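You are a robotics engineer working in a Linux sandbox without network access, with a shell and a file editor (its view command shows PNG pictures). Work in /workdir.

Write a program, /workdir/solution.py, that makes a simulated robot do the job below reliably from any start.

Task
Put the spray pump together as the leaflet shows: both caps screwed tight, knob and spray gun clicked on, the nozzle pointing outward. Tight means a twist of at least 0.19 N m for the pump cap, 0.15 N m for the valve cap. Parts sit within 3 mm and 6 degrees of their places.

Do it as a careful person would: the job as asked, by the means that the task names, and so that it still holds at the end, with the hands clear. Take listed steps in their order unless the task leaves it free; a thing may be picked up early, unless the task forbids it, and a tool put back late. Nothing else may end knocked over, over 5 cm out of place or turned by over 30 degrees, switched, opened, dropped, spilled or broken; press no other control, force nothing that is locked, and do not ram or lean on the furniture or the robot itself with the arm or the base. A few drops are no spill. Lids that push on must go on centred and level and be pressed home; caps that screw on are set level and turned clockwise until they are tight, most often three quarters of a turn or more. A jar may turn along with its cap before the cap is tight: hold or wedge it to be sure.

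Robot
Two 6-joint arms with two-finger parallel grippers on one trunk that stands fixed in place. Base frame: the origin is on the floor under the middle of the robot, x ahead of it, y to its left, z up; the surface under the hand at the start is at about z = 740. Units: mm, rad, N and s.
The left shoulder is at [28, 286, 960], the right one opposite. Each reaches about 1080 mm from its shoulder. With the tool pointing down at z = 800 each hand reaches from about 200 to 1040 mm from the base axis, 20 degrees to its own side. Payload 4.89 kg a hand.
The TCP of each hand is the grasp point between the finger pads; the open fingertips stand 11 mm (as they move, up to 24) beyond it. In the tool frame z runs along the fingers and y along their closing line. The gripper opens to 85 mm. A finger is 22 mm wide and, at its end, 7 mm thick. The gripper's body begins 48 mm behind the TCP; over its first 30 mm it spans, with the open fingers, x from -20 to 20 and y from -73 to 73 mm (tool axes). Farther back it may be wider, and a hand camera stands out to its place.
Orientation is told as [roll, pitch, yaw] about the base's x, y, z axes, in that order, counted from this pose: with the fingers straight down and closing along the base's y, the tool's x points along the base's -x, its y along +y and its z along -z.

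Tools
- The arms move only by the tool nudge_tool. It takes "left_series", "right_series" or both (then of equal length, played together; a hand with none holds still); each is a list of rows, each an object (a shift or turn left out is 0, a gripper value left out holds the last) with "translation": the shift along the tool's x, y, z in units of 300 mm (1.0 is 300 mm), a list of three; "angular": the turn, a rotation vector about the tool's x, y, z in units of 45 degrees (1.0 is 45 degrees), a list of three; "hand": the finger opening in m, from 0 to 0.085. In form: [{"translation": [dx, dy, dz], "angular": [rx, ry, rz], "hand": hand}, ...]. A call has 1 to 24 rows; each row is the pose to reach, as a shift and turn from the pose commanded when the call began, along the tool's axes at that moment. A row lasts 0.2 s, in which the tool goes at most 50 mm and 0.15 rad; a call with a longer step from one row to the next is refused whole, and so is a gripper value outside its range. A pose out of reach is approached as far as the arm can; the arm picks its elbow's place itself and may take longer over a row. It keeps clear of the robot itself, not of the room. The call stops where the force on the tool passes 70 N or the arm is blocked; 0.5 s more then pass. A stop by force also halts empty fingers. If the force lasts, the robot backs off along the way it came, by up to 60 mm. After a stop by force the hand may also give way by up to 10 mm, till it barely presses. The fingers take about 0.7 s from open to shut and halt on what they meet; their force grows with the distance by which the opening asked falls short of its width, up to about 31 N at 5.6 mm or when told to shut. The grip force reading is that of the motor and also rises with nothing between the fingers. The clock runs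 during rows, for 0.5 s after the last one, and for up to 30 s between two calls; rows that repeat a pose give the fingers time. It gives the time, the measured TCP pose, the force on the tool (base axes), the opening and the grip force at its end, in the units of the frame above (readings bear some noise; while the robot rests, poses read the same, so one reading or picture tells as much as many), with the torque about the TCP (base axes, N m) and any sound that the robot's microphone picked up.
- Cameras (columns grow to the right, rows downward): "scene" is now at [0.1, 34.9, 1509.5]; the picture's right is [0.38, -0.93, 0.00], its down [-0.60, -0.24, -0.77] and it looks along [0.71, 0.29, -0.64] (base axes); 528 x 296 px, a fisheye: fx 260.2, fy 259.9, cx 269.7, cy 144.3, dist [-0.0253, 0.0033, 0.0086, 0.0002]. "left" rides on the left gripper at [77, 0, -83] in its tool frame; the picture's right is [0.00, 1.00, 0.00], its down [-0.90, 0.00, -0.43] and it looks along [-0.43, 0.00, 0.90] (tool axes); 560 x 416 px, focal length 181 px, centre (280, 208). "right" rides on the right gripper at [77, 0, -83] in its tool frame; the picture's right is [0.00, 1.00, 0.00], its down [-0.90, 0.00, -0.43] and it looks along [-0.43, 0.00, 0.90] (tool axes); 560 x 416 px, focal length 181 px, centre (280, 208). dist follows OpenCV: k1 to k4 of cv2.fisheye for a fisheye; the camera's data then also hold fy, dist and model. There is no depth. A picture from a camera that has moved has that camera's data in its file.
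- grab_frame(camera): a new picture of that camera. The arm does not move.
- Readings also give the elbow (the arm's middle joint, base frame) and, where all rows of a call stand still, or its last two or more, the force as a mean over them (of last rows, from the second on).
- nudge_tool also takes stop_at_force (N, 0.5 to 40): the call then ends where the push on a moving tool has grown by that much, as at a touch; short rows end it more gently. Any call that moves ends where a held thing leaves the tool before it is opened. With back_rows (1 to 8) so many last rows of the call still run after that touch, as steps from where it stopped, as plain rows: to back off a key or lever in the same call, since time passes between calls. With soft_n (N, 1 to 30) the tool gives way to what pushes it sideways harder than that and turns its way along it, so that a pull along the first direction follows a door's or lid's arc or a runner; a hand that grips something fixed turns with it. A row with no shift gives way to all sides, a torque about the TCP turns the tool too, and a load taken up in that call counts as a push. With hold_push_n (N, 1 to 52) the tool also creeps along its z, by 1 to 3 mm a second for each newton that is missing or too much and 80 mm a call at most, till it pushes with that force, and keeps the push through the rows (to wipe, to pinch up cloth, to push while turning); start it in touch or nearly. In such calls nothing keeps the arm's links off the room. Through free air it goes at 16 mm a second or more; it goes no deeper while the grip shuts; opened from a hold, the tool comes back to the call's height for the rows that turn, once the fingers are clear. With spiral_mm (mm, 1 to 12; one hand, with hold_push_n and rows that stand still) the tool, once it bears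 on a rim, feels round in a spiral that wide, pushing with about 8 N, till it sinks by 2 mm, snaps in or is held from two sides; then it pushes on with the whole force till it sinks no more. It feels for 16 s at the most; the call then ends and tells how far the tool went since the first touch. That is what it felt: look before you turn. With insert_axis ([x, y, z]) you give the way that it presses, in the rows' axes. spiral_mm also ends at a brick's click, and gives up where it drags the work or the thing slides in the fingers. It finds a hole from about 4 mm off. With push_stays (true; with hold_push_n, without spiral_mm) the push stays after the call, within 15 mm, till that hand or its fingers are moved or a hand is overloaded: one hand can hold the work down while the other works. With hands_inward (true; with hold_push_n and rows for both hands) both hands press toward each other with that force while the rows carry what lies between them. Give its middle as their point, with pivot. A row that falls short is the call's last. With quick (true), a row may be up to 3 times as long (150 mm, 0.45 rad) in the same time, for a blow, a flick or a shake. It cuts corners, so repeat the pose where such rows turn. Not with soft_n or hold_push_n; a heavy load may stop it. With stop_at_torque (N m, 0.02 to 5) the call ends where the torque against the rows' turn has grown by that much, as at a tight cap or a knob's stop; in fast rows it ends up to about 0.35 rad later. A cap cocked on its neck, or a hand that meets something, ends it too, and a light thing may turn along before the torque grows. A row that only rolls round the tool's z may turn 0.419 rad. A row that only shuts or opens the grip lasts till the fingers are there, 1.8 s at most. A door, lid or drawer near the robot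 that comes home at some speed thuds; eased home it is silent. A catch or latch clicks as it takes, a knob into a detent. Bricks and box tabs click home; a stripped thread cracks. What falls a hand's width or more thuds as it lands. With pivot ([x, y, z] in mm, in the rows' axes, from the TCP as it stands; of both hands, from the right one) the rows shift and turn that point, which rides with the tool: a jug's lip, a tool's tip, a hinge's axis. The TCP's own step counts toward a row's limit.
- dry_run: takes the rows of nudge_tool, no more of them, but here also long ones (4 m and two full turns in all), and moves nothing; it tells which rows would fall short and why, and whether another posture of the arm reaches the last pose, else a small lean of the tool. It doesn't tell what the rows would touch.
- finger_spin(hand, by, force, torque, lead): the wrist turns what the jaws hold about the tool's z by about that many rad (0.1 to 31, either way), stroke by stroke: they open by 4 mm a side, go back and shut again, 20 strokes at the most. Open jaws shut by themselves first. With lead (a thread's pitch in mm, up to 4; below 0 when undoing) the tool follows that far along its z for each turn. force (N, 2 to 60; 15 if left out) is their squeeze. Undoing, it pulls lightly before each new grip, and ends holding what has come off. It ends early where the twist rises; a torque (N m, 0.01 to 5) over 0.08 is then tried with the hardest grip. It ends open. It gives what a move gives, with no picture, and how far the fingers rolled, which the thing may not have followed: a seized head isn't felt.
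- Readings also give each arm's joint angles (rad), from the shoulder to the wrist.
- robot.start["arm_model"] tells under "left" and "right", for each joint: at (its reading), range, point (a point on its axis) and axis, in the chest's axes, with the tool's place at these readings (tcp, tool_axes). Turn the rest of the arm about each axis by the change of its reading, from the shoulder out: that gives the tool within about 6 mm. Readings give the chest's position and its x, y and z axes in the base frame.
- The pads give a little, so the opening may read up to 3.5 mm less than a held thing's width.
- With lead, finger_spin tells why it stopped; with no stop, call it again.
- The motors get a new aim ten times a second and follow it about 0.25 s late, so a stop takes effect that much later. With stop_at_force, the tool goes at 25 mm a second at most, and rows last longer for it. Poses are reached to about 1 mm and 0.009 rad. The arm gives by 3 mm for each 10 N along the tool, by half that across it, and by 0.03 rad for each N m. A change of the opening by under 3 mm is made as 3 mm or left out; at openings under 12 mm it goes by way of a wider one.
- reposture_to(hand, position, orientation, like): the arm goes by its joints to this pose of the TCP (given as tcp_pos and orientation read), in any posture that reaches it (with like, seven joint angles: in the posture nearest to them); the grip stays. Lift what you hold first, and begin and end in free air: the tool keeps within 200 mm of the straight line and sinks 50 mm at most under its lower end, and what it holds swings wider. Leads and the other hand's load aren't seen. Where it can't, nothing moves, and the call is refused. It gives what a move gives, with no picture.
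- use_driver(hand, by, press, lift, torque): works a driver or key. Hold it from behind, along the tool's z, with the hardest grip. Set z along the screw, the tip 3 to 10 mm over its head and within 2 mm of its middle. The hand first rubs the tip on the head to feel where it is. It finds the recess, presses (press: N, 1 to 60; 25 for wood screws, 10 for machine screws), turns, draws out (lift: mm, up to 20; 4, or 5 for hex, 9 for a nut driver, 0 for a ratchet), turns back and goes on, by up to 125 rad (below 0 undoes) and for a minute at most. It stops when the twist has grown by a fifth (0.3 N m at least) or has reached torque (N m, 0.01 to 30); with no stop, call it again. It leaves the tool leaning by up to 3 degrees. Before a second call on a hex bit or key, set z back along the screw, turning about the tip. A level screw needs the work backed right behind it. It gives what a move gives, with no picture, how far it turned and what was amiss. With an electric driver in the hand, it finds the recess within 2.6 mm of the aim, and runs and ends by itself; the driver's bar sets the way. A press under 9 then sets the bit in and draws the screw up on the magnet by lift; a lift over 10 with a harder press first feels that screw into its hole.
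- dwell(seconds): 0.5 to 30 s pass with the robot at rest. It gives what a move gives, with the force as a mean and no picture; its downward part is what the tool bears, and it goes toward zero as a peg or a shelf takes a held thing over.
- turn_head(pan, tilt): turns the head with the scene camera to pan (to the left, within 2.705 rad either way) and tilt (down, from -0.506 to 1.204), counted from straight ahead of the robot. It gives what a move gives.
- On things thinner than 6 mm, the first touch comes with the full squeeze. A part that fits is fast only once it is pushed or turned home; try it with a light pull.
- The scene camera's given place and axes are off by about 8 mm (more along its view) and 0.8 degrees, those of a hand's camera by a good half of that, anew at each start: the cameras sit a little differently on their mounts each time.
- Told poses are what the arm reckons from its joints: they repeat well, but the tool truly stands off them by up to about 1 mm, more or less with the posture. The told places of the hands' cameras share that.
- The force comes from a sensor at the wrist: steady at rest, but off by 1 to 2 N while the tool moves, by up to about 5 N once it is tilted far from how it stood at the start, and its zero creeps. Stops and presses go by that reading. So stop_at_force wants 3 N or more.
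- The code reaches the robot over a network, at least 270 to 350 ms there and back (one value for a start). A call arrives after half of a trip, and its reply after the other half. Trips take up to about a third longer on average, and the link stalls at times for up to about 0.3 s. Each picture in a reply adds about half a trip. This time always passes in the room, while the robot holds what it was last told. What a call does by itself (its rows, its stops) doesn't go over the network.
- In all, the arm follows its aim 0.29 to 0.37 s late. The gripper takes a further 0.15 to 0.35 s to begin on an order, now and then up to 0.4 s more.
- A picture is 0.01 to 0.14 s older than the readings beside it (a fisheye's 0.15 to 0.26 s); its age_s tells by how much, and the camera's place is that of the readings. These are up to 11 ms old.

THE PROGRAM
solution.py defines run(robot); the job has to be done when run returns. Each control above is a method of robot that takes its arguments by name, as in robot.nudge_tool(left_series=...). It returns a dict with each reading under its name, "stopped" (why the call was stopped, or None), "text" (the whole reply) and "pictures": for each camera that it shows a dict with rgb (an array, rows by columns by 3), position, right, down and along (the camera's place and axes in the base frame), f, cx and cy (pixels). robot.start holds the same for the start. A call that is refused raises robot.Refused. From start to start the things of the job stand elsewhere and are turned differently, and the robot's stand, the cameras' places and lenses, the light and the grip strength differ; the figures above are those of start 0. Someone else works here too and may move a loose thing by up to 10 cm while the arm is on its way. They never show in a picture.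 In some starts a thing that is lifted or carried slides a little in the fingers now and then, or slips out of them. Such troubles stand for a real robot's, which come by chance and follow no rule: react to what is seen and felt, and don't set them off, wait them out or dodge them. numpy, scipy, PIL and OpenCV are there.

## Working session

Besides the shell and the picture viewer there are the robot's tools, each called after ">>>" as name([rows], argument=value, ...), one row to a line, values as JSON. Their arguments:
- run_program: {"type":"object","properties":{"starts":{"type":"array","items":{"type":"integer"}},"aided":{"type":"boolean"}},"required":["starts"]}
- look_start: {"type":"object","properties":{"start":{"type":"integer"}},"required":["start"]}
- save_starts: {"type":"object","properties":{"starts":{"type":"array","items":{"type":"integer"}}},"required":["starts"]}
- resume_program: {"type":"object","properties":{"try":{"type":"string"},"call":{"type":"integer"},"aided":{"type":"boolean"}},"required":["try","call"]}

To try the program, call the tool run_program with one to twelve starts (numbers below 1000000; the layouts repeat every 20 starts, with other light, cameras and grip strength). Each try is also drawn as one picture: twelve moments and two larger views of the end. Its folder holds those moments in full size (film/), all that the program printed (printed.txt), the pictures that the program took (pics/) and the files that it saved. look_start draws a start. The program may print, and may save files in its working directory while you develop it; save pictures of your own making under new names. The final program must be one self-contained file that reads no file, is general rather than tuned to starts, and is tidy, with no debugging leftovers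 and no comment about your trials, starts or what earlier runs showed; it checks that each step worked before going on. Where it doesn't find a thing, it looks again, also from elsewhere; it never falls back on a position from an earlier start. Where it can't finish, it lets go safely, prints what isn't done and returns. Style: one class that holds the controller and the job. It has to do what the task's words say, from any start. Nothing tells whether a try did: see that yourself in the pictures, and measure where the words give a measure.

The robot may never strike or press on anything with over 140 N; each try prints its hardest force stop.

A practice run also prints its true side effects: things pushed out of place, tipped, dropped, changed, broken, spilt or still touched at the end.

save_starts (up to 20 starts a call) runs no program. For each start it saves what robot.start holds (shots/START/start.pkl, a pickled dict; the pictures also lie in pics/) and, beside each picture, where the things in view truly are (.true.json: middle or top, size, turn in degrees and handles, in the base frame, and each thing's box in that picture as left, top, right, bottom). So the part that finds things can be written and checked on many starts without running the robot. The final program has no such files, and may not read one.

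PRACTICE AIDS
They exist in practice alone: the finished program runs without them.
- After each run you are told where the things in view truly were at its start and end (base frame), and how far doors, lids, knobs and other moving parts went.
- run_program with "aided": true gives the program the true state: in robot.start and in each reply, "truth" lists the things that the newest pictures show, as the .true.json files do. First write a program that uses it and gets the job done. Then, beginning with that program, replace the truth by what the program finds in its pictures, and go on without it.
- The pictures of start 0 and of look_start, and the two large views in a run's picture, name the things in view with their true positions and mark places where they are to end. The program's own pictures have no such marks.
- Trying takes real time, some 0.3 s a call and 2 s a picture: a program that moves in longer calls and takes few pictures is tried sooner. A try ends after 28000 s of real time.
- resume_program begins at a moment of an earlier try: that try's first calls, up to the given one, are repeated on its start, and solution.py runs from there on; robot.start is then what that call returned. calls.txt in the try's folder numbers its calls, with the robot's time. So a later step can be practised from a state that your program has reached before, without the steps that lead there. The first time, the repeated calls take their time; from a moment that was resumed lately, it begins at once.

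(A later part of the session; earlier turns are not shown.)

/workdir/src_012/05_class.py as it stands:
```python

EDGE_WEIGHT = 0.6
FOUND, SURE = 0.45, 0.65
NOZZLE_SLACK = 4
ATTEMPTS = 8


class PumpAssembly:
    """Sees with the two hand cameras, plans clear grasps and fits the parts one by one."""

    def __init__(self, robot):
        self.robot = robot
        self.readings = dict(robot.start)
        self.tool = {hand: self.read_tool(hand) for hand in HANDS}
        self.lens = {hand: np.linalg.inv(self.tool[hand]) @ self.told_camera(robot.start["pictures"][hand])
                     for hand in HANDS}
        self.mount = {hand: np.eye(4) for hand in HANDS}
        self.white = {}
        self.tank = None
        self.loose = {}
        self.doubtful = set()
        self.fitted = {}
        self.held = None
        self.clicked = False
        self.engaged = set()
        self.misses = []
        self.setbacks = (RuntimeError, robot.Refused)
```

View /workdir/pics/a.png

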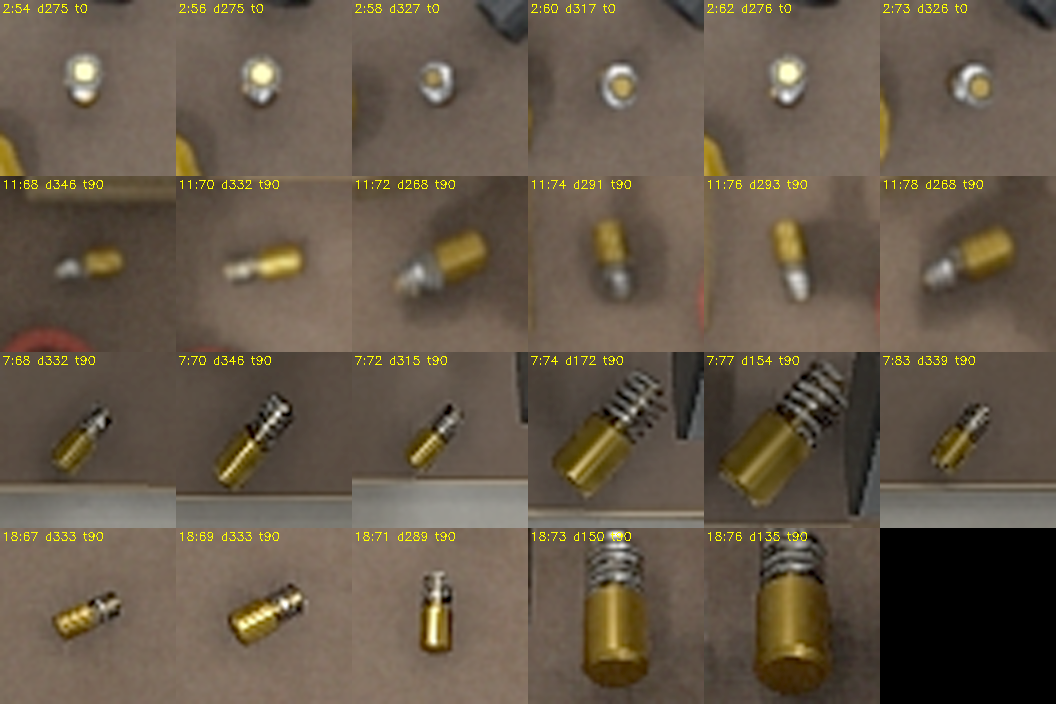

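```bash
cd /workdir && ls && wc -l src/*.py && cat src/00_head.py src/05_class.py src/10_geom.py
```

```text
body.py
build.py
c1.py
cal9.pkl
cal_left.npy
cal_right.npy
dev.py
ds.py
e1.py
e2.py
e3.py
e4.py
e5.py
e6.py
ed.py
f1.py
f2.py
f3.py
f4.py
f5.py
geo0.py
lg.sh
lib0.py
lib1.py
lib2.py
lint.py
mont.py
o1.txt
o2.txt
off.py
opt.py
pics
runs
shots
slips.py
solution.py
src
src_011
src_012
start0
t1.py
t10.py
t11.py
t2.py
t3.py
t4.py
t5.py
t6.py
t7.py
t8.pkl
t8.py
t9.py
tr.py
v1.py
v2.py
v3.py
v4.py
v5.py
   93 src/00_head.py
   32 src/05_class.py
  135 src/10_geom.py
  167 src/20_vision.py
  103 src/30_tank.py
  281 src/40_parts.py
  194 src/50_motion.py
  300 src/60_grasp.py
  307 src/70_job.py
 1612 total
"""Assembles the spray pump in the leaflet's order. Lengths are in mm, forces in N, angles in degrees."""
from itertools import product
from types import SimpleNamespace as Record

import cv2
import numpy as np
from scipy.spatial import cKDTree
from scipy.spatial.transform import Rotation

X, Y, Z = np.eye(3)
FINGERS_DOWN = np.diag([-1.0, 1.0, -1.0])
HANDS = ("left", "right")
SIDE = {"left": 1, "right": -1}
OTHER = {"left": "right", "right": "left"}

# Outlines of round things: (radius, height, colour up to the next corner), from the foot outward and up.
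OUTLINES = {
    "relief valve": [(0, 0, "brass"), (6.1, 0, "brass"), (6.1, 14.5, "grey"), (6.1, 28, "grey"), (3.2, 29.8, "brass"),
                     (0, 30, "")],
    "valve cap": [(0, 24, "red"), (10.6, 24, "red"), (10.6, 0, "red"), (13.1, 0, "red"), (13.8, 28, "red"),
                  (0, 28, "")],
    "gasket": [(17.7, 0, "red"), (19.4, 0, "red"), (19.8, 8.3, "red"), (24, 8.3, "red"), (24, 12, "red"),
               (17.7, 12, "red"), (17.7, 0, "")],
    "barrel": [(0, 0, "grey"), (17, 0, "grey"), (17, 96.8, "grey"), (23.9, 96.8, "grey"), (23.9, 100.6, "grey"),
               (18.4, 100.6, "grey"), (18.4, 108, "grey"), (14.2, 108, "grey"), (14.2, 4, "grey"), (0, 4, "")],
    "piston": [(0, 0, "white"), (13.7, 0, "white"), (13.7, 6.2, "grey"), (13.7, 9.5, "white"), (13.7, 13, "white"),
               (6.2, 13, "white"), (6.2, 135, "white"), (0, 135, "")],
    "pump cap": [(6.5, 36.5, "grey"), (25, 36.5, "grey"), (25, 0, "grey"), (28.2, 0, "grey"), (28.2, 40, "grey"),
                 (6.5, 40, "grey"), (6.5, 36.5, "")],
    "knob": [(0, 14, "any"), (6.2, 14, "any"), (6.2, 0, "yellow"), (11, 0, "yellow"), (11, 19, "yellow"),
             (20.7, 19, "yellow"), (20.7, 29, "yellow"), (15.7, 34, "yellow"), (0, 34, "")],
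    "suction tube": [(0, 0, "blue"), (4.1, 0, "blue"), (4.1, 14, "white"), (4, 110, "white"), (5, 110, "white"),
                     (5, 119.3, "white"), (10.7, 119.3, "white"), (10.7, 122.6, "white"), (6.3, 122.6, "white"),
                     (6.3, 136, "white"), (0, 136, "")],
    "spray gun": [(0, 30, "grey"), (11.2, 30, "grey"), (11.2, 0, "grey"), (14.8, 0, "grey"), (14.8, 33.5, "yellow"),
                  (15.3, 33.5, "yellow"), (15.3, 53, "yellow"), (12.5, 56, "yellow"), (6.3, 56, "red"),
                  (6.3, 61, "red"), (0, 61, "")],
    "nozzle": [(4.9, 14.8, "yellow"), (4.9, 40, "brass"), (6.2, 40, "brass"), (6.2, 49.5, "brass"), (0, 52, "")],
    "pump neck": [(24, 112, "white"), (24, 136, "white"), (20.45, 136, "any"), (20.45, 108, "")],
    "valve neck": [(10, 112, "white"), (10, 130, "white"), (7.05, 130, "any"), (7.05, 112, "")],
    "gun neck": [(10.9, 112, "white"), (10.9, 131.8, "white"), (5.8, 131.5, "any"), (5.8, 108, "")],
    "piston holder": [(15, 0, "grey"), (18.5, 0, "grey"), (18.5, 13.5, "grey"), (15, 13.5, "grey"), (15, 0, "")],
    "tube holder": [(5.9, 0, "grey"), (8.8, 0, "grey"), (8.8, 60, "grey"), (5.9, 60, "grey"), (5.9, 0, "")],
    "barrel holder": [(18.5, 0, "grey"), (22, 0, "grey"), (22, 14, "grey"), (18.5, 14, "grey"), (18.5, 0, "")],
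    "valve holder": [(7.5, 0, "grey"), (11, 0, "grey"), (11, 7, "grey"), (7.5, 7, "grey"), (7.5, 0, "")],
}
NOZZLE_HEIGHT = 45

# The tank's frame: origin on the board under the pump neck, y toward the valve neck, z up.
NECKS = {"pump neck": (0, 0), "valve neck": (0, 66), "gun neck": (0, -66)}
HOLDERS = {"piston holder": (60, 290), "tube holder": (60, -200), "barrel holder": (60, 200),
           "valve holder": (-60, -190)}
TANK_HALF = np.array([52.0, 96.0])
TANK_HEIGHT = 112
NECK_HEIGHT = 136
BOARD = np.array([[-180.0, -390.0], [140.0, 390.0]])
BOARD_THICKNESS = 12
TABLE_HEIGHT = 740
SEARCH_AREA = np.array([[-250.0, -540.0], [290.0, 540.0]])
LEAFLET_FOOT = 156
CLEAR_HEIGHT = 152

# The parts in the leaflet's order.
#   mouth, touch, seat: height of the foot over the board as it enters, as it comes to rest, and when it is home
#   top, foot: grips from either end as (width, height of the fingertips on the part, offset from its axis)
#   lying: its tilt when it lies on its side; area: how large it looks, in mm^2
#   probe: the opening with which the fingertips feel its top; tight: the twist in N m that a cap needs
PARTS = {
    "relief valve": Record(neck="valve neck", mouth=130, touch=112, seat=112, top=(12, 19, 0), foot=(12, 15, 0),
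                           length=30, lying=90, area=280, colours=("grey", "brass"), probe=0),
    "valve cap": Record(neck="valve neck", mouth=142, touch=121.5, seat=118, top=(27.6, 9, 0), foot=(27, 13, 0),
                        length=28, lying=90, area=850, colours=("red",), probe=14, tight=0.15, pitch=2),
    "gasket": Record(neck="pump neck", mouth=136, touch=131, seat=128, top=(9.2, 5, 19.2), foot=(6, 8, 16.8),
                     length=12, lying=90, area=1000, colours=("red",), probe=38),
    "barrel": Record(neck="pump neck", mouth=140, touch=44, seat=44, top=(36.8, 101.3, 0), foot=(34, 55, 0),
                     length=108, lying=86, area=4000, colours=("grey",), probe=27),
    "piston": Record(neck="pump neck", mouth=152, touch=47.7, seat=47.7, top=(12.2, 110, 0), foot=(12.2, 62, 0),
                     length=135, lying=93, area=1600, colours=("white",), probe=0, holder="piston holder"),
    "pump cap": Record(neck="pump neck", mouth=183, touch=122.5, seat=116, top=(56.6, 16, 0), foot=(56.6, 18, 0),
                       length=40, lying=90, area=3200, colours=("grey",), probe=28, tight=0.19, pitch=3),
    "knob": Record(neck="pump neck", mouth=183, touch=170, seat=169, top=(41.4, 14, 0), foot=(22, 16, 0),
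                   length=34, lying=64, area=1400, colours=("yellow",), probe=0, clicks=True),
    "suction tube": Record(neck="gun neck", mouth=132, touch=14, seat=14, top=(12.8, 123.4, 0), foot=(8, 85, 0),
                           length=136, lying=87, area=1200, colours=("white",), probe=0, holder="tube holder"),
    "spray gun": Record(neck="gun neck", mouth=150, touch=117.5, seat=116, top=(30.5, 30, 0), foot=(29.6, 25, 0),
                        length=61, lying=90, area=1100, colours=("yellow",), clicks=True),
}
SEARCH_ORDER = ("piston", "suction tube", "knob", "spray gun", "valve cap", "gasket", "barrel", "pump cap",
                "relief valve")

# Where the left hand looks from, in the tank's frame, round by round; the right hand mirrors it.
SURVEY_SPOTS = ([(-45, 110), (-35, 320), (100, 300), (115, 50)], [(-100, 20), (-100, 230), (30, 440), (125, 180)],
                [(20, 30), (20, 200), (-90, 400), (130, 400), (130, 0)])

EDGE_WEIGHT = 0.6
FOUND, SURE = 0.45, 0.65
NOZZLE_SLACK = 4
HEIGHT_SLACK = 2.2
TIGHT_MARGIN = 1.8
CARRY_STRIDE = 24
ATTEMPTS = 8


class PumpAssembly:
    """Sees with the two hand cameras, plans clear grasps and fits the parts one by one."""

    def __init__(self, robot):
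        self.robot = robot
        self.readings = dict(robot.start)
        self.tool = {hand: self.read_tool(hand) for hand in HANDS}
        self.lens = {hand: np.linalg.inv(self.tool[hand]) @ self.told_camera(robot.start["pictures"][hand])
                     for hand in HANDS}
        self.mount = {hand: np.eye(4) for hand in HANDS}
        self.white = {}
        self.tank = None
        self.loose = {}
        self.doubtful = set()
        self.fitted = {}
        self.held = None
        self.clicked = False
        self.engaged = set()
        self.felt = {}
        self.misses = []
        self.setbacks = (RuntimeError, robot.Refused)

    # ---------------------------------------------------------------- geometry

    @staticmethod
    def frame(position=(0, 0, 0), rotation=np.eye(3)):
        pose = np.eye(4)
        pose[:3, :3], pose[:3, 3] = rotation, position
        return pose

    @staticmethod
    def turn(axis, degrees):
        return Rotation.from_rotvec(np.radians(degrees) * np.asarray(axis, float)).as_matrix()

    @staticmethod
    def place(pose, points):
        return np.asarray(points, float) @ pose[:3, :3].T + pose[:3, 3]

    @staticmethod
    def local(pose, points):
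        return (np.asarray(points, float) - pose[:3, 3]) @ pose[:3, :3]

    @staticmethod
    def unit(vectors):
        return vectors / (np.linalg.norm(vectors, axis=-1, keepdims=True) + 1e-12)

    @staticmethod
    def angle(a, b):
        """Degrees between two unit vectors."""
        return float(np.degrees(np.arccos(np.clip(a @ b, -1, 1))))

    def shifted(self, pose, shift):
        return self.frame(shift) @ pose

    def swung(self, pose, rotation, pivot):
        return self.frame(pivot - rotation @ pivot, rotation) @ pose

    def upright_tool(self, position, yaw=0):
        return self.frame(position, self.turn(Z, yaw) @ FINGERS_DOWN)

    def solids(self, name, pose):
        """A thing as a list of solids of revolution: (corners, materials, pose)."""
        outline = OUTLINES[name]
        found = [(np.array([c[:2] for c in outline], float), [c[2] for c in outline], pose)]
        if name == "spray gun":
            found += self.solids("nozzle", pose @ self.frame(NOZZLE_HEIGHT * Z, self.turn(Y, 90)))
        return found

    def fixtures(self, places, tank):
        return [s for name, xy in places.items() for s in self.solids(name, tank @ self.frame((*xy, 0)))]

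    def skin(self, solids, spacing):
        """Points on the surface of solids; with a wide spacing, on their rims alone."""
        points = []
        for corners, _, pose in solids:
            for a, b in zip(corners[:-1], corners[1:]):
                for r, z in np.linspace(a, b, int(np.hypot(*(b - a)) / spacing) + 1, endpoint=False):
                    around = np.linspace(0, 2 * np.pi, max(int(6.3 * r / min(spacing, 6)), 8), endpoint=False)
                    points.append(self.place(pose, np.c_[r * np.cos(around), r * np.sin(around), z + 0 * around]))
        return np.vstack(points)

    def cast(self, solids, origins, rays, near=0.7):
        """Distance along each ray to the first surface, and that surface's material."""
        best = np.full(len(rays), np.inf)
        material = np.full(len(rays), "", dtype="U6")
        for corners, materials, pose in solids:
            p, d = np.broadcast_to(self.local(pose, origins), rays.shape), rays @ pose[:3, :3]
            middle = (corners[:, 1].min() + corners[:, 1].max()) / 2 * Z
            ball = np.hypot(corners[:, 0], corners[:, 1] - middle[2]).max()
            close = np.flatnonzero(((p - middle) ** 2).sum(1) - ((p - middle) * d).sum(1) ** 2 < ball ** 2)
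            if not len(close):
                continue
            p, d = p[close], d[close]
            (r0, z0), (r1, z1) = corners[:-1].T[:, :, None], corners[1:].T[:, :, None]
            flat = np.abs(z1 - z0) < 0.6
            slope = (r1 - r0) / np.where(flat, 1, z1 - z0)
            radius = r0 + slope * (p[:, 2] - z0)
            a = d[:, 0] ** 2 + d[:, 1] ** 2 - (slope * d[:, 2]) ** 2 + 1e-12
            b = p[:, 0] * d[:, 0] + p[:, 1] * d[:, 1] - slope * radius * d[:, 2]
            square = b * b - a * (p[:, 0] ** 2 + p[:, 1] ** 2 - radius ** 2)
            root = np.sqrt(np.maximum(square, 0))
            t = ((z0 + z1) / 2 - p[:, 2]) / (d[:, 2] + 1e-12)
            r = np.hypot(p[:, 0] + t * d[:, 0], p[:, 1] + t * d[:, 1])
            hits = np.where(flat & (t > near) & ((r - r0) * (r - r1) <= 0), t, np.inf)
            for t in ((root - b) / a, (-root - b) / a):
                z = p[:, 2] + t * d[:, 2]
                hit = ~flat & (square > 0) & (t > near) & ((z - z0) * (z - z1) <= 0)
                hits = np.where(hit, np.minimum(hits, t), hits)
            nearer = hits.min(0) < best[close]
            best[close[nearer]] = hits.min(0)[nearer]
            material[close[nearer]] = np.array(materials)[hits.argmin(0)[nearer]]
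        return best, material

    def cast_boxes(self, pose, boxes, origin, rays):
        p, d = self.local(pose, origin), rays @ pose[:3, :3] + 1e-12
        t = (np.asarray(boxes, float)[:, :, None, :] - p) / d
        enter, leave = t.min(1).max(2), t.max(1).min(2)
        return np.where((enter < leave) & (enter > 0), enter, np.inf).min(0)

    @staticmethod
    def fingertip(opening):
        """How far the fingertips stand beyond the TCP."""
        return float(np.interp(opening, [0, 13, 28, 48, 57, 70, 85], [23.8, 24.1, 23.5, 20.9, 19.5, 16.2, 11]))

    def hand_boxes(self, opening):
        """The hand as boxes in the tool frame; the first eight are its fingers."""
        y, tip = opening / 2, self.fingertip(opening)
        elbow = 66 + 0.12 * opening
        finger = [((-11, y, tip - 38), (11, y + 7.5, tip)),
                  ((-8, y, tip - 38), (8, y + 14, tip - 5)),
                  ((-15, max(y - 3, 0), tip - 55), (15, y + 33, tip - 37)),
                  ((-19, max(y - 20, 0), -50), (19, (y + 39 + elbow) / 2, tip - 54))]
        mirrored = [((lo[0], -hi[1], lo[2]), (hi[0], -lo[1], hi[2])) for lo, hi in finger]
        body = [((-20, -elbow, -100), (20, elbow, -48)),
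                ((-38, -17, -290), (38, 17, -96)), ((-17, -38, -290), (17, 38, -96)),
                ((-29, -29, -290), (29, 29, -96)),
                ((-57, -20, -124), (-20, 20, -80)), ((38, -16, -124), (102, 16, -79))]
        return np.array(finger + mirrored + body, float)

    def box_skin(self, pose, boxes, spacing):
        points = []
        for low, high in np.asarray(boxes, float):
            lines = [np.linspace(a, b, int((b - a) / spacing) + 2) for a, b in zip(low, high)]
            grid = np.stack(np.meshgrid(*lines), -1).reshape(-1, 3)
            points.append(grid[((grid == low) | (grid == high)).any(1)])
        return self.place(pose, np.vstack(points))

    @staticmethod
    def tank_boxes(margin=0):
        return [((-x - margin, -y - margin, 0), (x + margin, y + margin, z + margin))
                for x, y, z in ((52, 60, 104), (46, 84, 106), (26, 95, 104), (38, 78, 112))]

    @staticmethod
    def block_boxes():
        """The wooden blocks that hold the tank."""
        return [((-69, -57, 0), (69, 57, 21)), ((-22, -113, 0), (22, 113, 21))]
```

```bash
cd /workdir && cat src/20_vision.py src/30_tank.py
```

```text
    # ---------------------------------------------------------------- pictures

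    def told_camera(self, picture):
        axes = np.array([picture["right"], picture["down"], picture["along"]]).T
        return self.frame(picture["position"], Rotation.from_matrix(axes).as_matrix())

    def make_view(self, hand, picture, tool, opening):
        told, rgb = self.told_camera(picture), np.asarray(picture["rgb"], np.float32)
        return Record(hand=hand, told=told, camera=told @ self.mount[hand], tool=tool, opening=opening, rgb=rgb,
                      log=cv2.GaussianBlur(np.log(rgb + 14), (0, 0), 0.6), f=picture["f"],
                      centre=np.array([picture["cx"], picture["cy"]]) - 0.5, shades=None)

    def look(self, hand):
        picture = self.robot.grab_frame(camera=hand)["pictures"][hand]
        self.tool[hand] = self.told_camera(picture) @ np.linalg.inv(self.lens[hand])
        return self.make_view(hand, picture, self.tool[hand], self.opening(hand))

    def project(self, view, points, camera=None):
        q = self.local(view.camera if camera is None else camera, points)
        return q[..., :2] / np.maximum(q[..., 2:], 1.0) * view.f + view.centre

    def rays(self, view, pixels):
        flat = (np.asarray(pixels, float) - view.centre) / view.f
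        return self.unit(np.concatenate([flat, np.ones_like(flat[..., :1])], -1) @ view.camera[:3, :3].T)

    def on_plane(self, view, pixels, height):
        rays, eye = self.rays(view, pixels), view.camera[:3, 3]
        return eye + rays * (height - eye[2]) / np.minimum(rays[..., 2:], -0.05)

    @staticmethod
    def sample(image, pixels):
        grid = np.ascontiguousarray(pixels, np.float32)
        return cv2.remap(image, grid[..., 0], grid[..., 1], cv2.INTER_LINEAR, borderMode=cv2.BORDER_REPLICATE)

    @staticmethod
    def in_picture(view, pixels, margin=3):
        return ((pixels >= margin) & (pixels <= np.array(view.rgb.shape[1::-1]) - 1 - margin)).all(-1)

    def obstruction(self, view, rays, others=(), tank=True):
        """Distance along rays from the camera to the fingers, the tank's body or other things."""
        eye = view.camera[:3, 3]
        far = self.cast_boxes(view.tool, self.hand_boxes(view.opening)[:9], eye, rays)
        if tank and self.tank is not None:
            far = np.minimum(far, self.cast_boxes(self.tank, self.tank_boxes(), eye, rays))
        return np.minimum(far, self.cast(others, eye, rays)[0])

    # ---------------------------------------------------------------- fitting outlines to edges

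    def contour(self, view, solids, others=()):
        """Visible points on the rims and silhouettes of solids, with their pixels and normals in the picture."""
        eye = view.camera[:3, 3]
        points, tangents = [], []
        for corners, _, pose in solids:
            e = self.local(pose, eye)
            p, t = [], []
            for k, (r, z) in enumerate(corners):
                if r > 0 and not (k and (corners[0] == corners[k]).all()):
                    a = np.linspace(0, 2 * np.pi, int(14 + 2.2 * r), endpoint=False)
                    p.append(np.c_[r * np.cos(a), r * np.sin(a), np.full(len(a), z)])
                    t.append(np.c_[-np.sin(a), np.cos(a), 0 * a])
            for (r0, z0), (r1, z1) in zip(corners[:-1], corners[1:]):
                slope = (r1 - r0) / max(z1 - z0, 1e-3)
                cosine = (r0 + slope * (e[2] - z0)) / (np.hypot(e[0], e[1]) + 1e-6)
                if z1 - z0 > 2 and abs(cosine) < 1:
                    count = int((z1 - z0) / 3) + 1
                    z = z0 + (z1 - z0) * (np.arange(count) + 0.5) / count
                    r = r0 + slope * (z - z0)
                    for a in np.arctan2(e[1], e[0]) + np.arccos(cosine) * np.array([1, -1]):
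                        p.append(np.c_[r * np.cos(a), r * np.sin(a), z])
                        t.append(np.tile([slope * np.cos(a), slope * np.sin(a), 1], (count, 1)))
            points.append(self.place(pose, np.vstack(p)))
            tangents.append(np.vstack(t) @ pose[:3, :3].T)
        points, tangents = np.vstack(points), np.vstack(tangents)
        rays, distance = self.unit(points - eye), np.linalg.norm(points - eye, axis=1)
        pixels = self.project(view, points)
        seen = (self.in_picture(view, pixels) & np.isinf(self.cast(solids, points, -rays)[0])
                & (self.obstruction(view, rays, others) > distance - 1))
        along = self.unit(self.project(view, points + 0.1 * tangents) - pixels)
        return points[seen], pixels[seen], np.c_[-along[:, 1], along[:, 0]][seen]

    def edges_near(self, view, pixels, normals, reach):
        """Offset to the likeliest edge along each normal, and that edge's strength."""
        steps = np.arange(-reach - 1, reach + 1.01, 0.25)
        line = pixels[:, None] + steps[:, None] * normals[:, None]
        along = np.c_[normals[:, 1], -normals[:, 0]][:, None]
        profile = sum(self.sample(view.log, line + k * along) for k in (-1, 0, 1)) / 3
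        slope, steps = np.linalg.norm(profile[:, 4:] - profile[:, :-4], axis=2), steps[2:-2]
        middle = slope[:, 2:-2]
        peak = (middle >= slope[:, 1:-3]) & (middle > slope[:, 3:-1])
        merit = np.where(peak, np.sqrt(middle) * np.exp(-0.5 * (steps[2:-2] / reach) ** 2), 0)
        row, k = np.arange(len(pixels)), merit.argmax(1) + 2
        before, top, after = slope[row, k - 2], slope[row, k], slope[row, k + 2]
        fraction = 0.25 * (before - after) / np.minimum(before - 2 * top + after, -1e-6)
        return steps[k] + np.clip(fraction, -0.4, 0.4), np.where(merit.max(1) > 0, top, 0)

    def match(self, view, solids, others, reach):
        points, pixels, normals = self.contour(view, solids, others)
        if len(points) < 4:
            return None
        offset, strength = self.edges_near(view, pixels, normals, reach)
        return Record(view=view, points=points, normals=normals, targets=pixels + offset[:, None] * normals,
                      offset=offset, weight=np.clip((strength - 0.035) / 0.12, 0, 1))

    @staticmethod
    def solve(residuals, weights, start, spread, scale):
        """Robust least squares with a Gaussian prior of the given spread about zero."""
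        x = start.copy()
        base = residuals(x)
        jacobian = np.array([residuals(x + 0.01 * e) - base for e in np.eye(len(x))]).T / 0.01
        for _ in range(5):
            error = base + jacobian @ (x - start)
            w = weights / (1 + (error / scale) ** 2) ** 1.5
            normal = jacobian.T @ (jacobian * w[:, None]) + np.diag(spread ** -2.0)
            x -= np.linalg.solve(normal, jacobian.T @ (w * error) + x * spread ** -2.0)
        return x

    def fit(self, shape, pose, views, spread, axes=np.eye(3), pivot=None, others=(), reaches=(3, 2, 1.5, 1.2),
            prior=None):
        """Moves a shape onto its edges. spread: how far it may shift (mm) and turn (degrees) in the given axes.

        Returns the pose and the share of the visible outline that lies on an edge."""
        prior = pose if prior is None else prior
        pivot = prior[:3, 3] if pivot is None else pivot
        spread = np.maximum(np.array(spread, float), 1e-3)

        def posed(x):
            return self.shifted(self.swung(prior, self.turn(axes @ x[3:], 1), pivot), axes @ x[:3])

        change = pose @ np.linalg.inv(prior)
        x = np.r_[(self.place(change, pivot) - pivot) @ axes,
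                  Rotation.from_matrix(change[:3, :3]).as_rotvec(degrees=True) @ axes]
        support = 0.0
        for reach in (*reaches, None):
            pose = posed(x)
            matches = [m for m in (self.match(v, shape(pose), others, reach or 1.2) for v in views) if m]
            if not matches:
                return pose, 0.0
            weights = np.concatenate([m.weight for m in matches])
            if reach is None:
                support = float(np.mean(weights * (np.abs(np.concatenate([m.offset for m in matches])) < 0.75)))
                break
            own = [self.local(pose, m.points) for m in matches]

            def residuals(x):
                moved = posed(x)
                return np.concatenate([((self.project(m.view, self.place(moved, p)) - m.targets) * m.normals).sum(1)
                                       for m, p in zip(matches, own)])

            x = self.solve(residuals, weights * EDGE_WEIGHT, x, spread, reach / 2.2)
        return pose, support

    def edge_merit(self, view, pixels, normals):
        """For each row of pixels, how well they lie on edges that run across the normals."""
        grey = cv2.GaussianBlur(view.log.mean(2), (0, 0), 0.8)
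        slope = np.dstack([cv2.Sobel(grey, cv2.CV_32F, 1, 0), cv2.Sobel(grey, cv2.CV_32F, 0, 1)]) / 8
        found = self.sample(slope, pixels)
        across = np.abs((found * normals).sum(2))
        return (np.minimum(across / 0.05, 1) * (across / (np.linalg.norm(found, axis=2) + 1e-3)) ** 4).mean(1)

    def edge_shift(self, view, solids, radius):
        """The shift in pixels that lays a whole outline best on the picture's edges."""
        _, pixels, normals = self.contour(view, solids)
        if len(pixels) < 20:
            return np.zeros(2)
        shifts = np.mgrid[-radius:radius + 1, -radius:radius + 1].reshape(2, -1).T.astype(float)
        return shifts[self.edge_merit(view, pixels + shifts[:, None], normals).argmax()]

    # ---------------------------------------------------------------- finding the tank, calibrating the cameras

    def spot_tank(self, view):
        """Rough pose of the white tank on the brown board, and how well the picture agrees with it."""
        top = np.mgrid[-42:43:14, -84:85:14].reshape(2, -1).T
        top = top[np.hypot(*top.T) > 30]
        ring = np.mgrid[-200:161:20, -410:411:20].reshape(2, -1).T
        ring = ring[(np.abs(ring) > (110, 150)).any(1)]
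        on_board = ((ring > BOARD[0]) & (ring < BOARD[1])).all(1)
        keep = ~on_board | (np.arange(len(ring)) % 2 == 0)
        points = np.vstack([np.c_[top, np.full(len(top), TANK_HEIGHT)], np.c_[ring, np.zeros(len(ring))][keep]])
        expected = np.r_[np.ones(len(top)), np.where(on_board, 0, 0.6)[keep]]
        blue = cv2.GaussianBlur(view.log[..., 2], (0, 0), 1.5)
        pixels = np.mgrid[:blue.shape[0], :blue.shape[1]][::-1].reshape(2, -1).T
        free = np.isinf(self.obstruction(view, self.rays(view, pixels), tank=False)).reshape(blue.shape)
        free = np.pad(free[1:-1, 1:-1], 1).astype(np.float32)
        best = (-1.0, np.array([600.0, 0.0]), 0.0)
        for span, step, swing, turn in ((360, 15, 42, 6), (18, 3, 6, 1.5)):
            _, middle, heading = best
            spots = middle + np.mgrid[-span:span + 1:step, -span:span + 1:step].reshape(2, -1).T
            spots = np.c_[spots, np.full(len(spots), TABLE_HEIGHT + BOARD_THICKNESS)]
            for yaw in heading + np.arange(-swing, swing + 0.1, turn):
                pixels = self.project(view, spots[:, None] + points @ self.turn(Z, yaw).T)
                w, value = self.sample(free, pixels), self.sample(blue, pixels)
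                count = w.sum(1, keepdims=True) + 1e-6
                a = value - (w * value).sum(1, keepdims=True) / count
                b = expected - (w * expected).sum(1, keepdims=True) / count
                merit = (w * a * b).sum(1) / np.sqrt((w * a * a).sum(1) * (w * b * b).sum(1) + 1e-6)
                merit *= np.minimum(count[:, 0] / len(points) / 0.7, 1)
                if merit.max() > best[0]:
                    best = (float(merit.max()), spots[merit.argmax(), :2], yaw)
        return self.frame((*best[1], TABLE_HEIGHT + BOARD_THICKNESS), self.turn(Z, best[2])), best[0]

    def fit_camera(self, views, tank, height_spread):
        """Fits a hand camera's mount and the tank's pose to views of the necks; returns the support."""
        hand = views[0].hand
        base_mount = self.mount[hand]
        spread = np.array([8, 8, 10, 0.8, 0.8, 0.8, 20, 20, height_spread, 4], float)

        def posed(x):
            return (base_mount @ self.frame(x[:3], self.turn(x[3:6], 1)),
                    self.frame(tank[:3, 3] + x[6:9], self.turn(Z, x[9]) @ tank[:3, :3]))

        x, support = np.zeros(10), 0.0
        for search, reach in ((28, 3), (10, 3), (0, 3), (0, 2), (0, 1.5), (0, 1.2), (0, 1.2)):
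            self.mount[hand], self.tank = posed(x)
            necks, matches = self.fixtures(NECKS, self.tank), []
            for view in views:
                view.camera = view.told @ self.mount[hand]
                shift = self.edge_shift(view, necks[:1] if search > 10 else necks, search) if search else 0
                matches.append(self.match(Record(**{**vars(view), "centre": view.centre + shift}),
                                          necks[:1] if search > 10 else necks, (), reach))
            matches = [(v, m) for v, m in zip(views, matches) if m]
            if not matches:
                return 0.0
            own = [self.local(self.tank, m.points) for _, m in matches]
            weights = np.concatenate([m.weight for _, m in matches])
            support = float(np.mean(weights * (np.abs(np.concatenate([m.offset for _, m in matches])) < 0.75)))

            def residuals(x):
                mount, pose = posed(x)
                return np.concatenate([((self.project(v, self.place(pose, p), v.told @ mount) - m.targets)
                                        * m.normals).sum(1) for (v, m), p in zip(matches, own)])

            x = self.solve(residuals, weights * EDGE_WEIGHT, x, spread, 20 if search else reach / 2.2)
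        self.mount[hand], self.tank = posed(x)
        for view in views:
            view.camera = view.told @ self.mount[hand]
        return support

    def calibrate(self, hand):
        """Finds the tank, learns how the hand's camera sits, and feels the neck's rim for the true height."""
        side = SIDE[hand]
        for spot in ((550, 60 * side), (680, 160 * side), (470, -60 * side)):
            self.go(hand, self.upright_tool((*spot, TABLE_HEIGHT + 380)), 85)
            tank, merit = self.spot_tank(self.look(hand))
            if merit < 0.5:
                continue
            views, self.mount[hand] = [], np.eye(4)
            for offset, yaw in (((5, 0, 258), 0), ((45, 50 * side, 198), 0), ((5, 0, 198), 90 * side),
                                ((5, 0, 198), 0), ((5, 0, 198), -90 * side)):
                self.go(hand, self.upright_tool(self.place(tank, offset), yaw))
                views.append(self.look(hand))
            if self.fit_camera(views, tank, 3) < 0.3:
                continue
            rise = self.feel_rise(hand, self.place(self.tank, NECK_HEIGHT * Z), 38, 0)
            self.go(hand, self.shifted(self.tool[hand], 60 * Z), 85)
            self.mount[hand] = np.eye(4)
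            if rise > -10 and self.fit_camera(views, self.shifted(self.tank, rise * Z), 0.01) > 0.3:
                self.balance_white(views)
                return views[0]
        raise RuntimeError("the tank was not found")

    def fixed_solids(self, tank):
        """The necks and the parts that are fitted to them."""
        return self.fixtures(NECKS, tank) + [s for n, own in self.fitted.items() for s in self.solids(n, tank @ own)]

    def follow_tank(self, views, others=()):
        """The tank has play between its blocks: fits its place anew to what is seen on top of it."""
        tank, support = self.fit(self.fixed_solids, self.tank, views, (1.5, 1.5, 0, 0, 0, 1), others=others,
                                 reaches=(2.5, 1.5, 1.2))
        if support > 0.3:
            self.tank = tank
```

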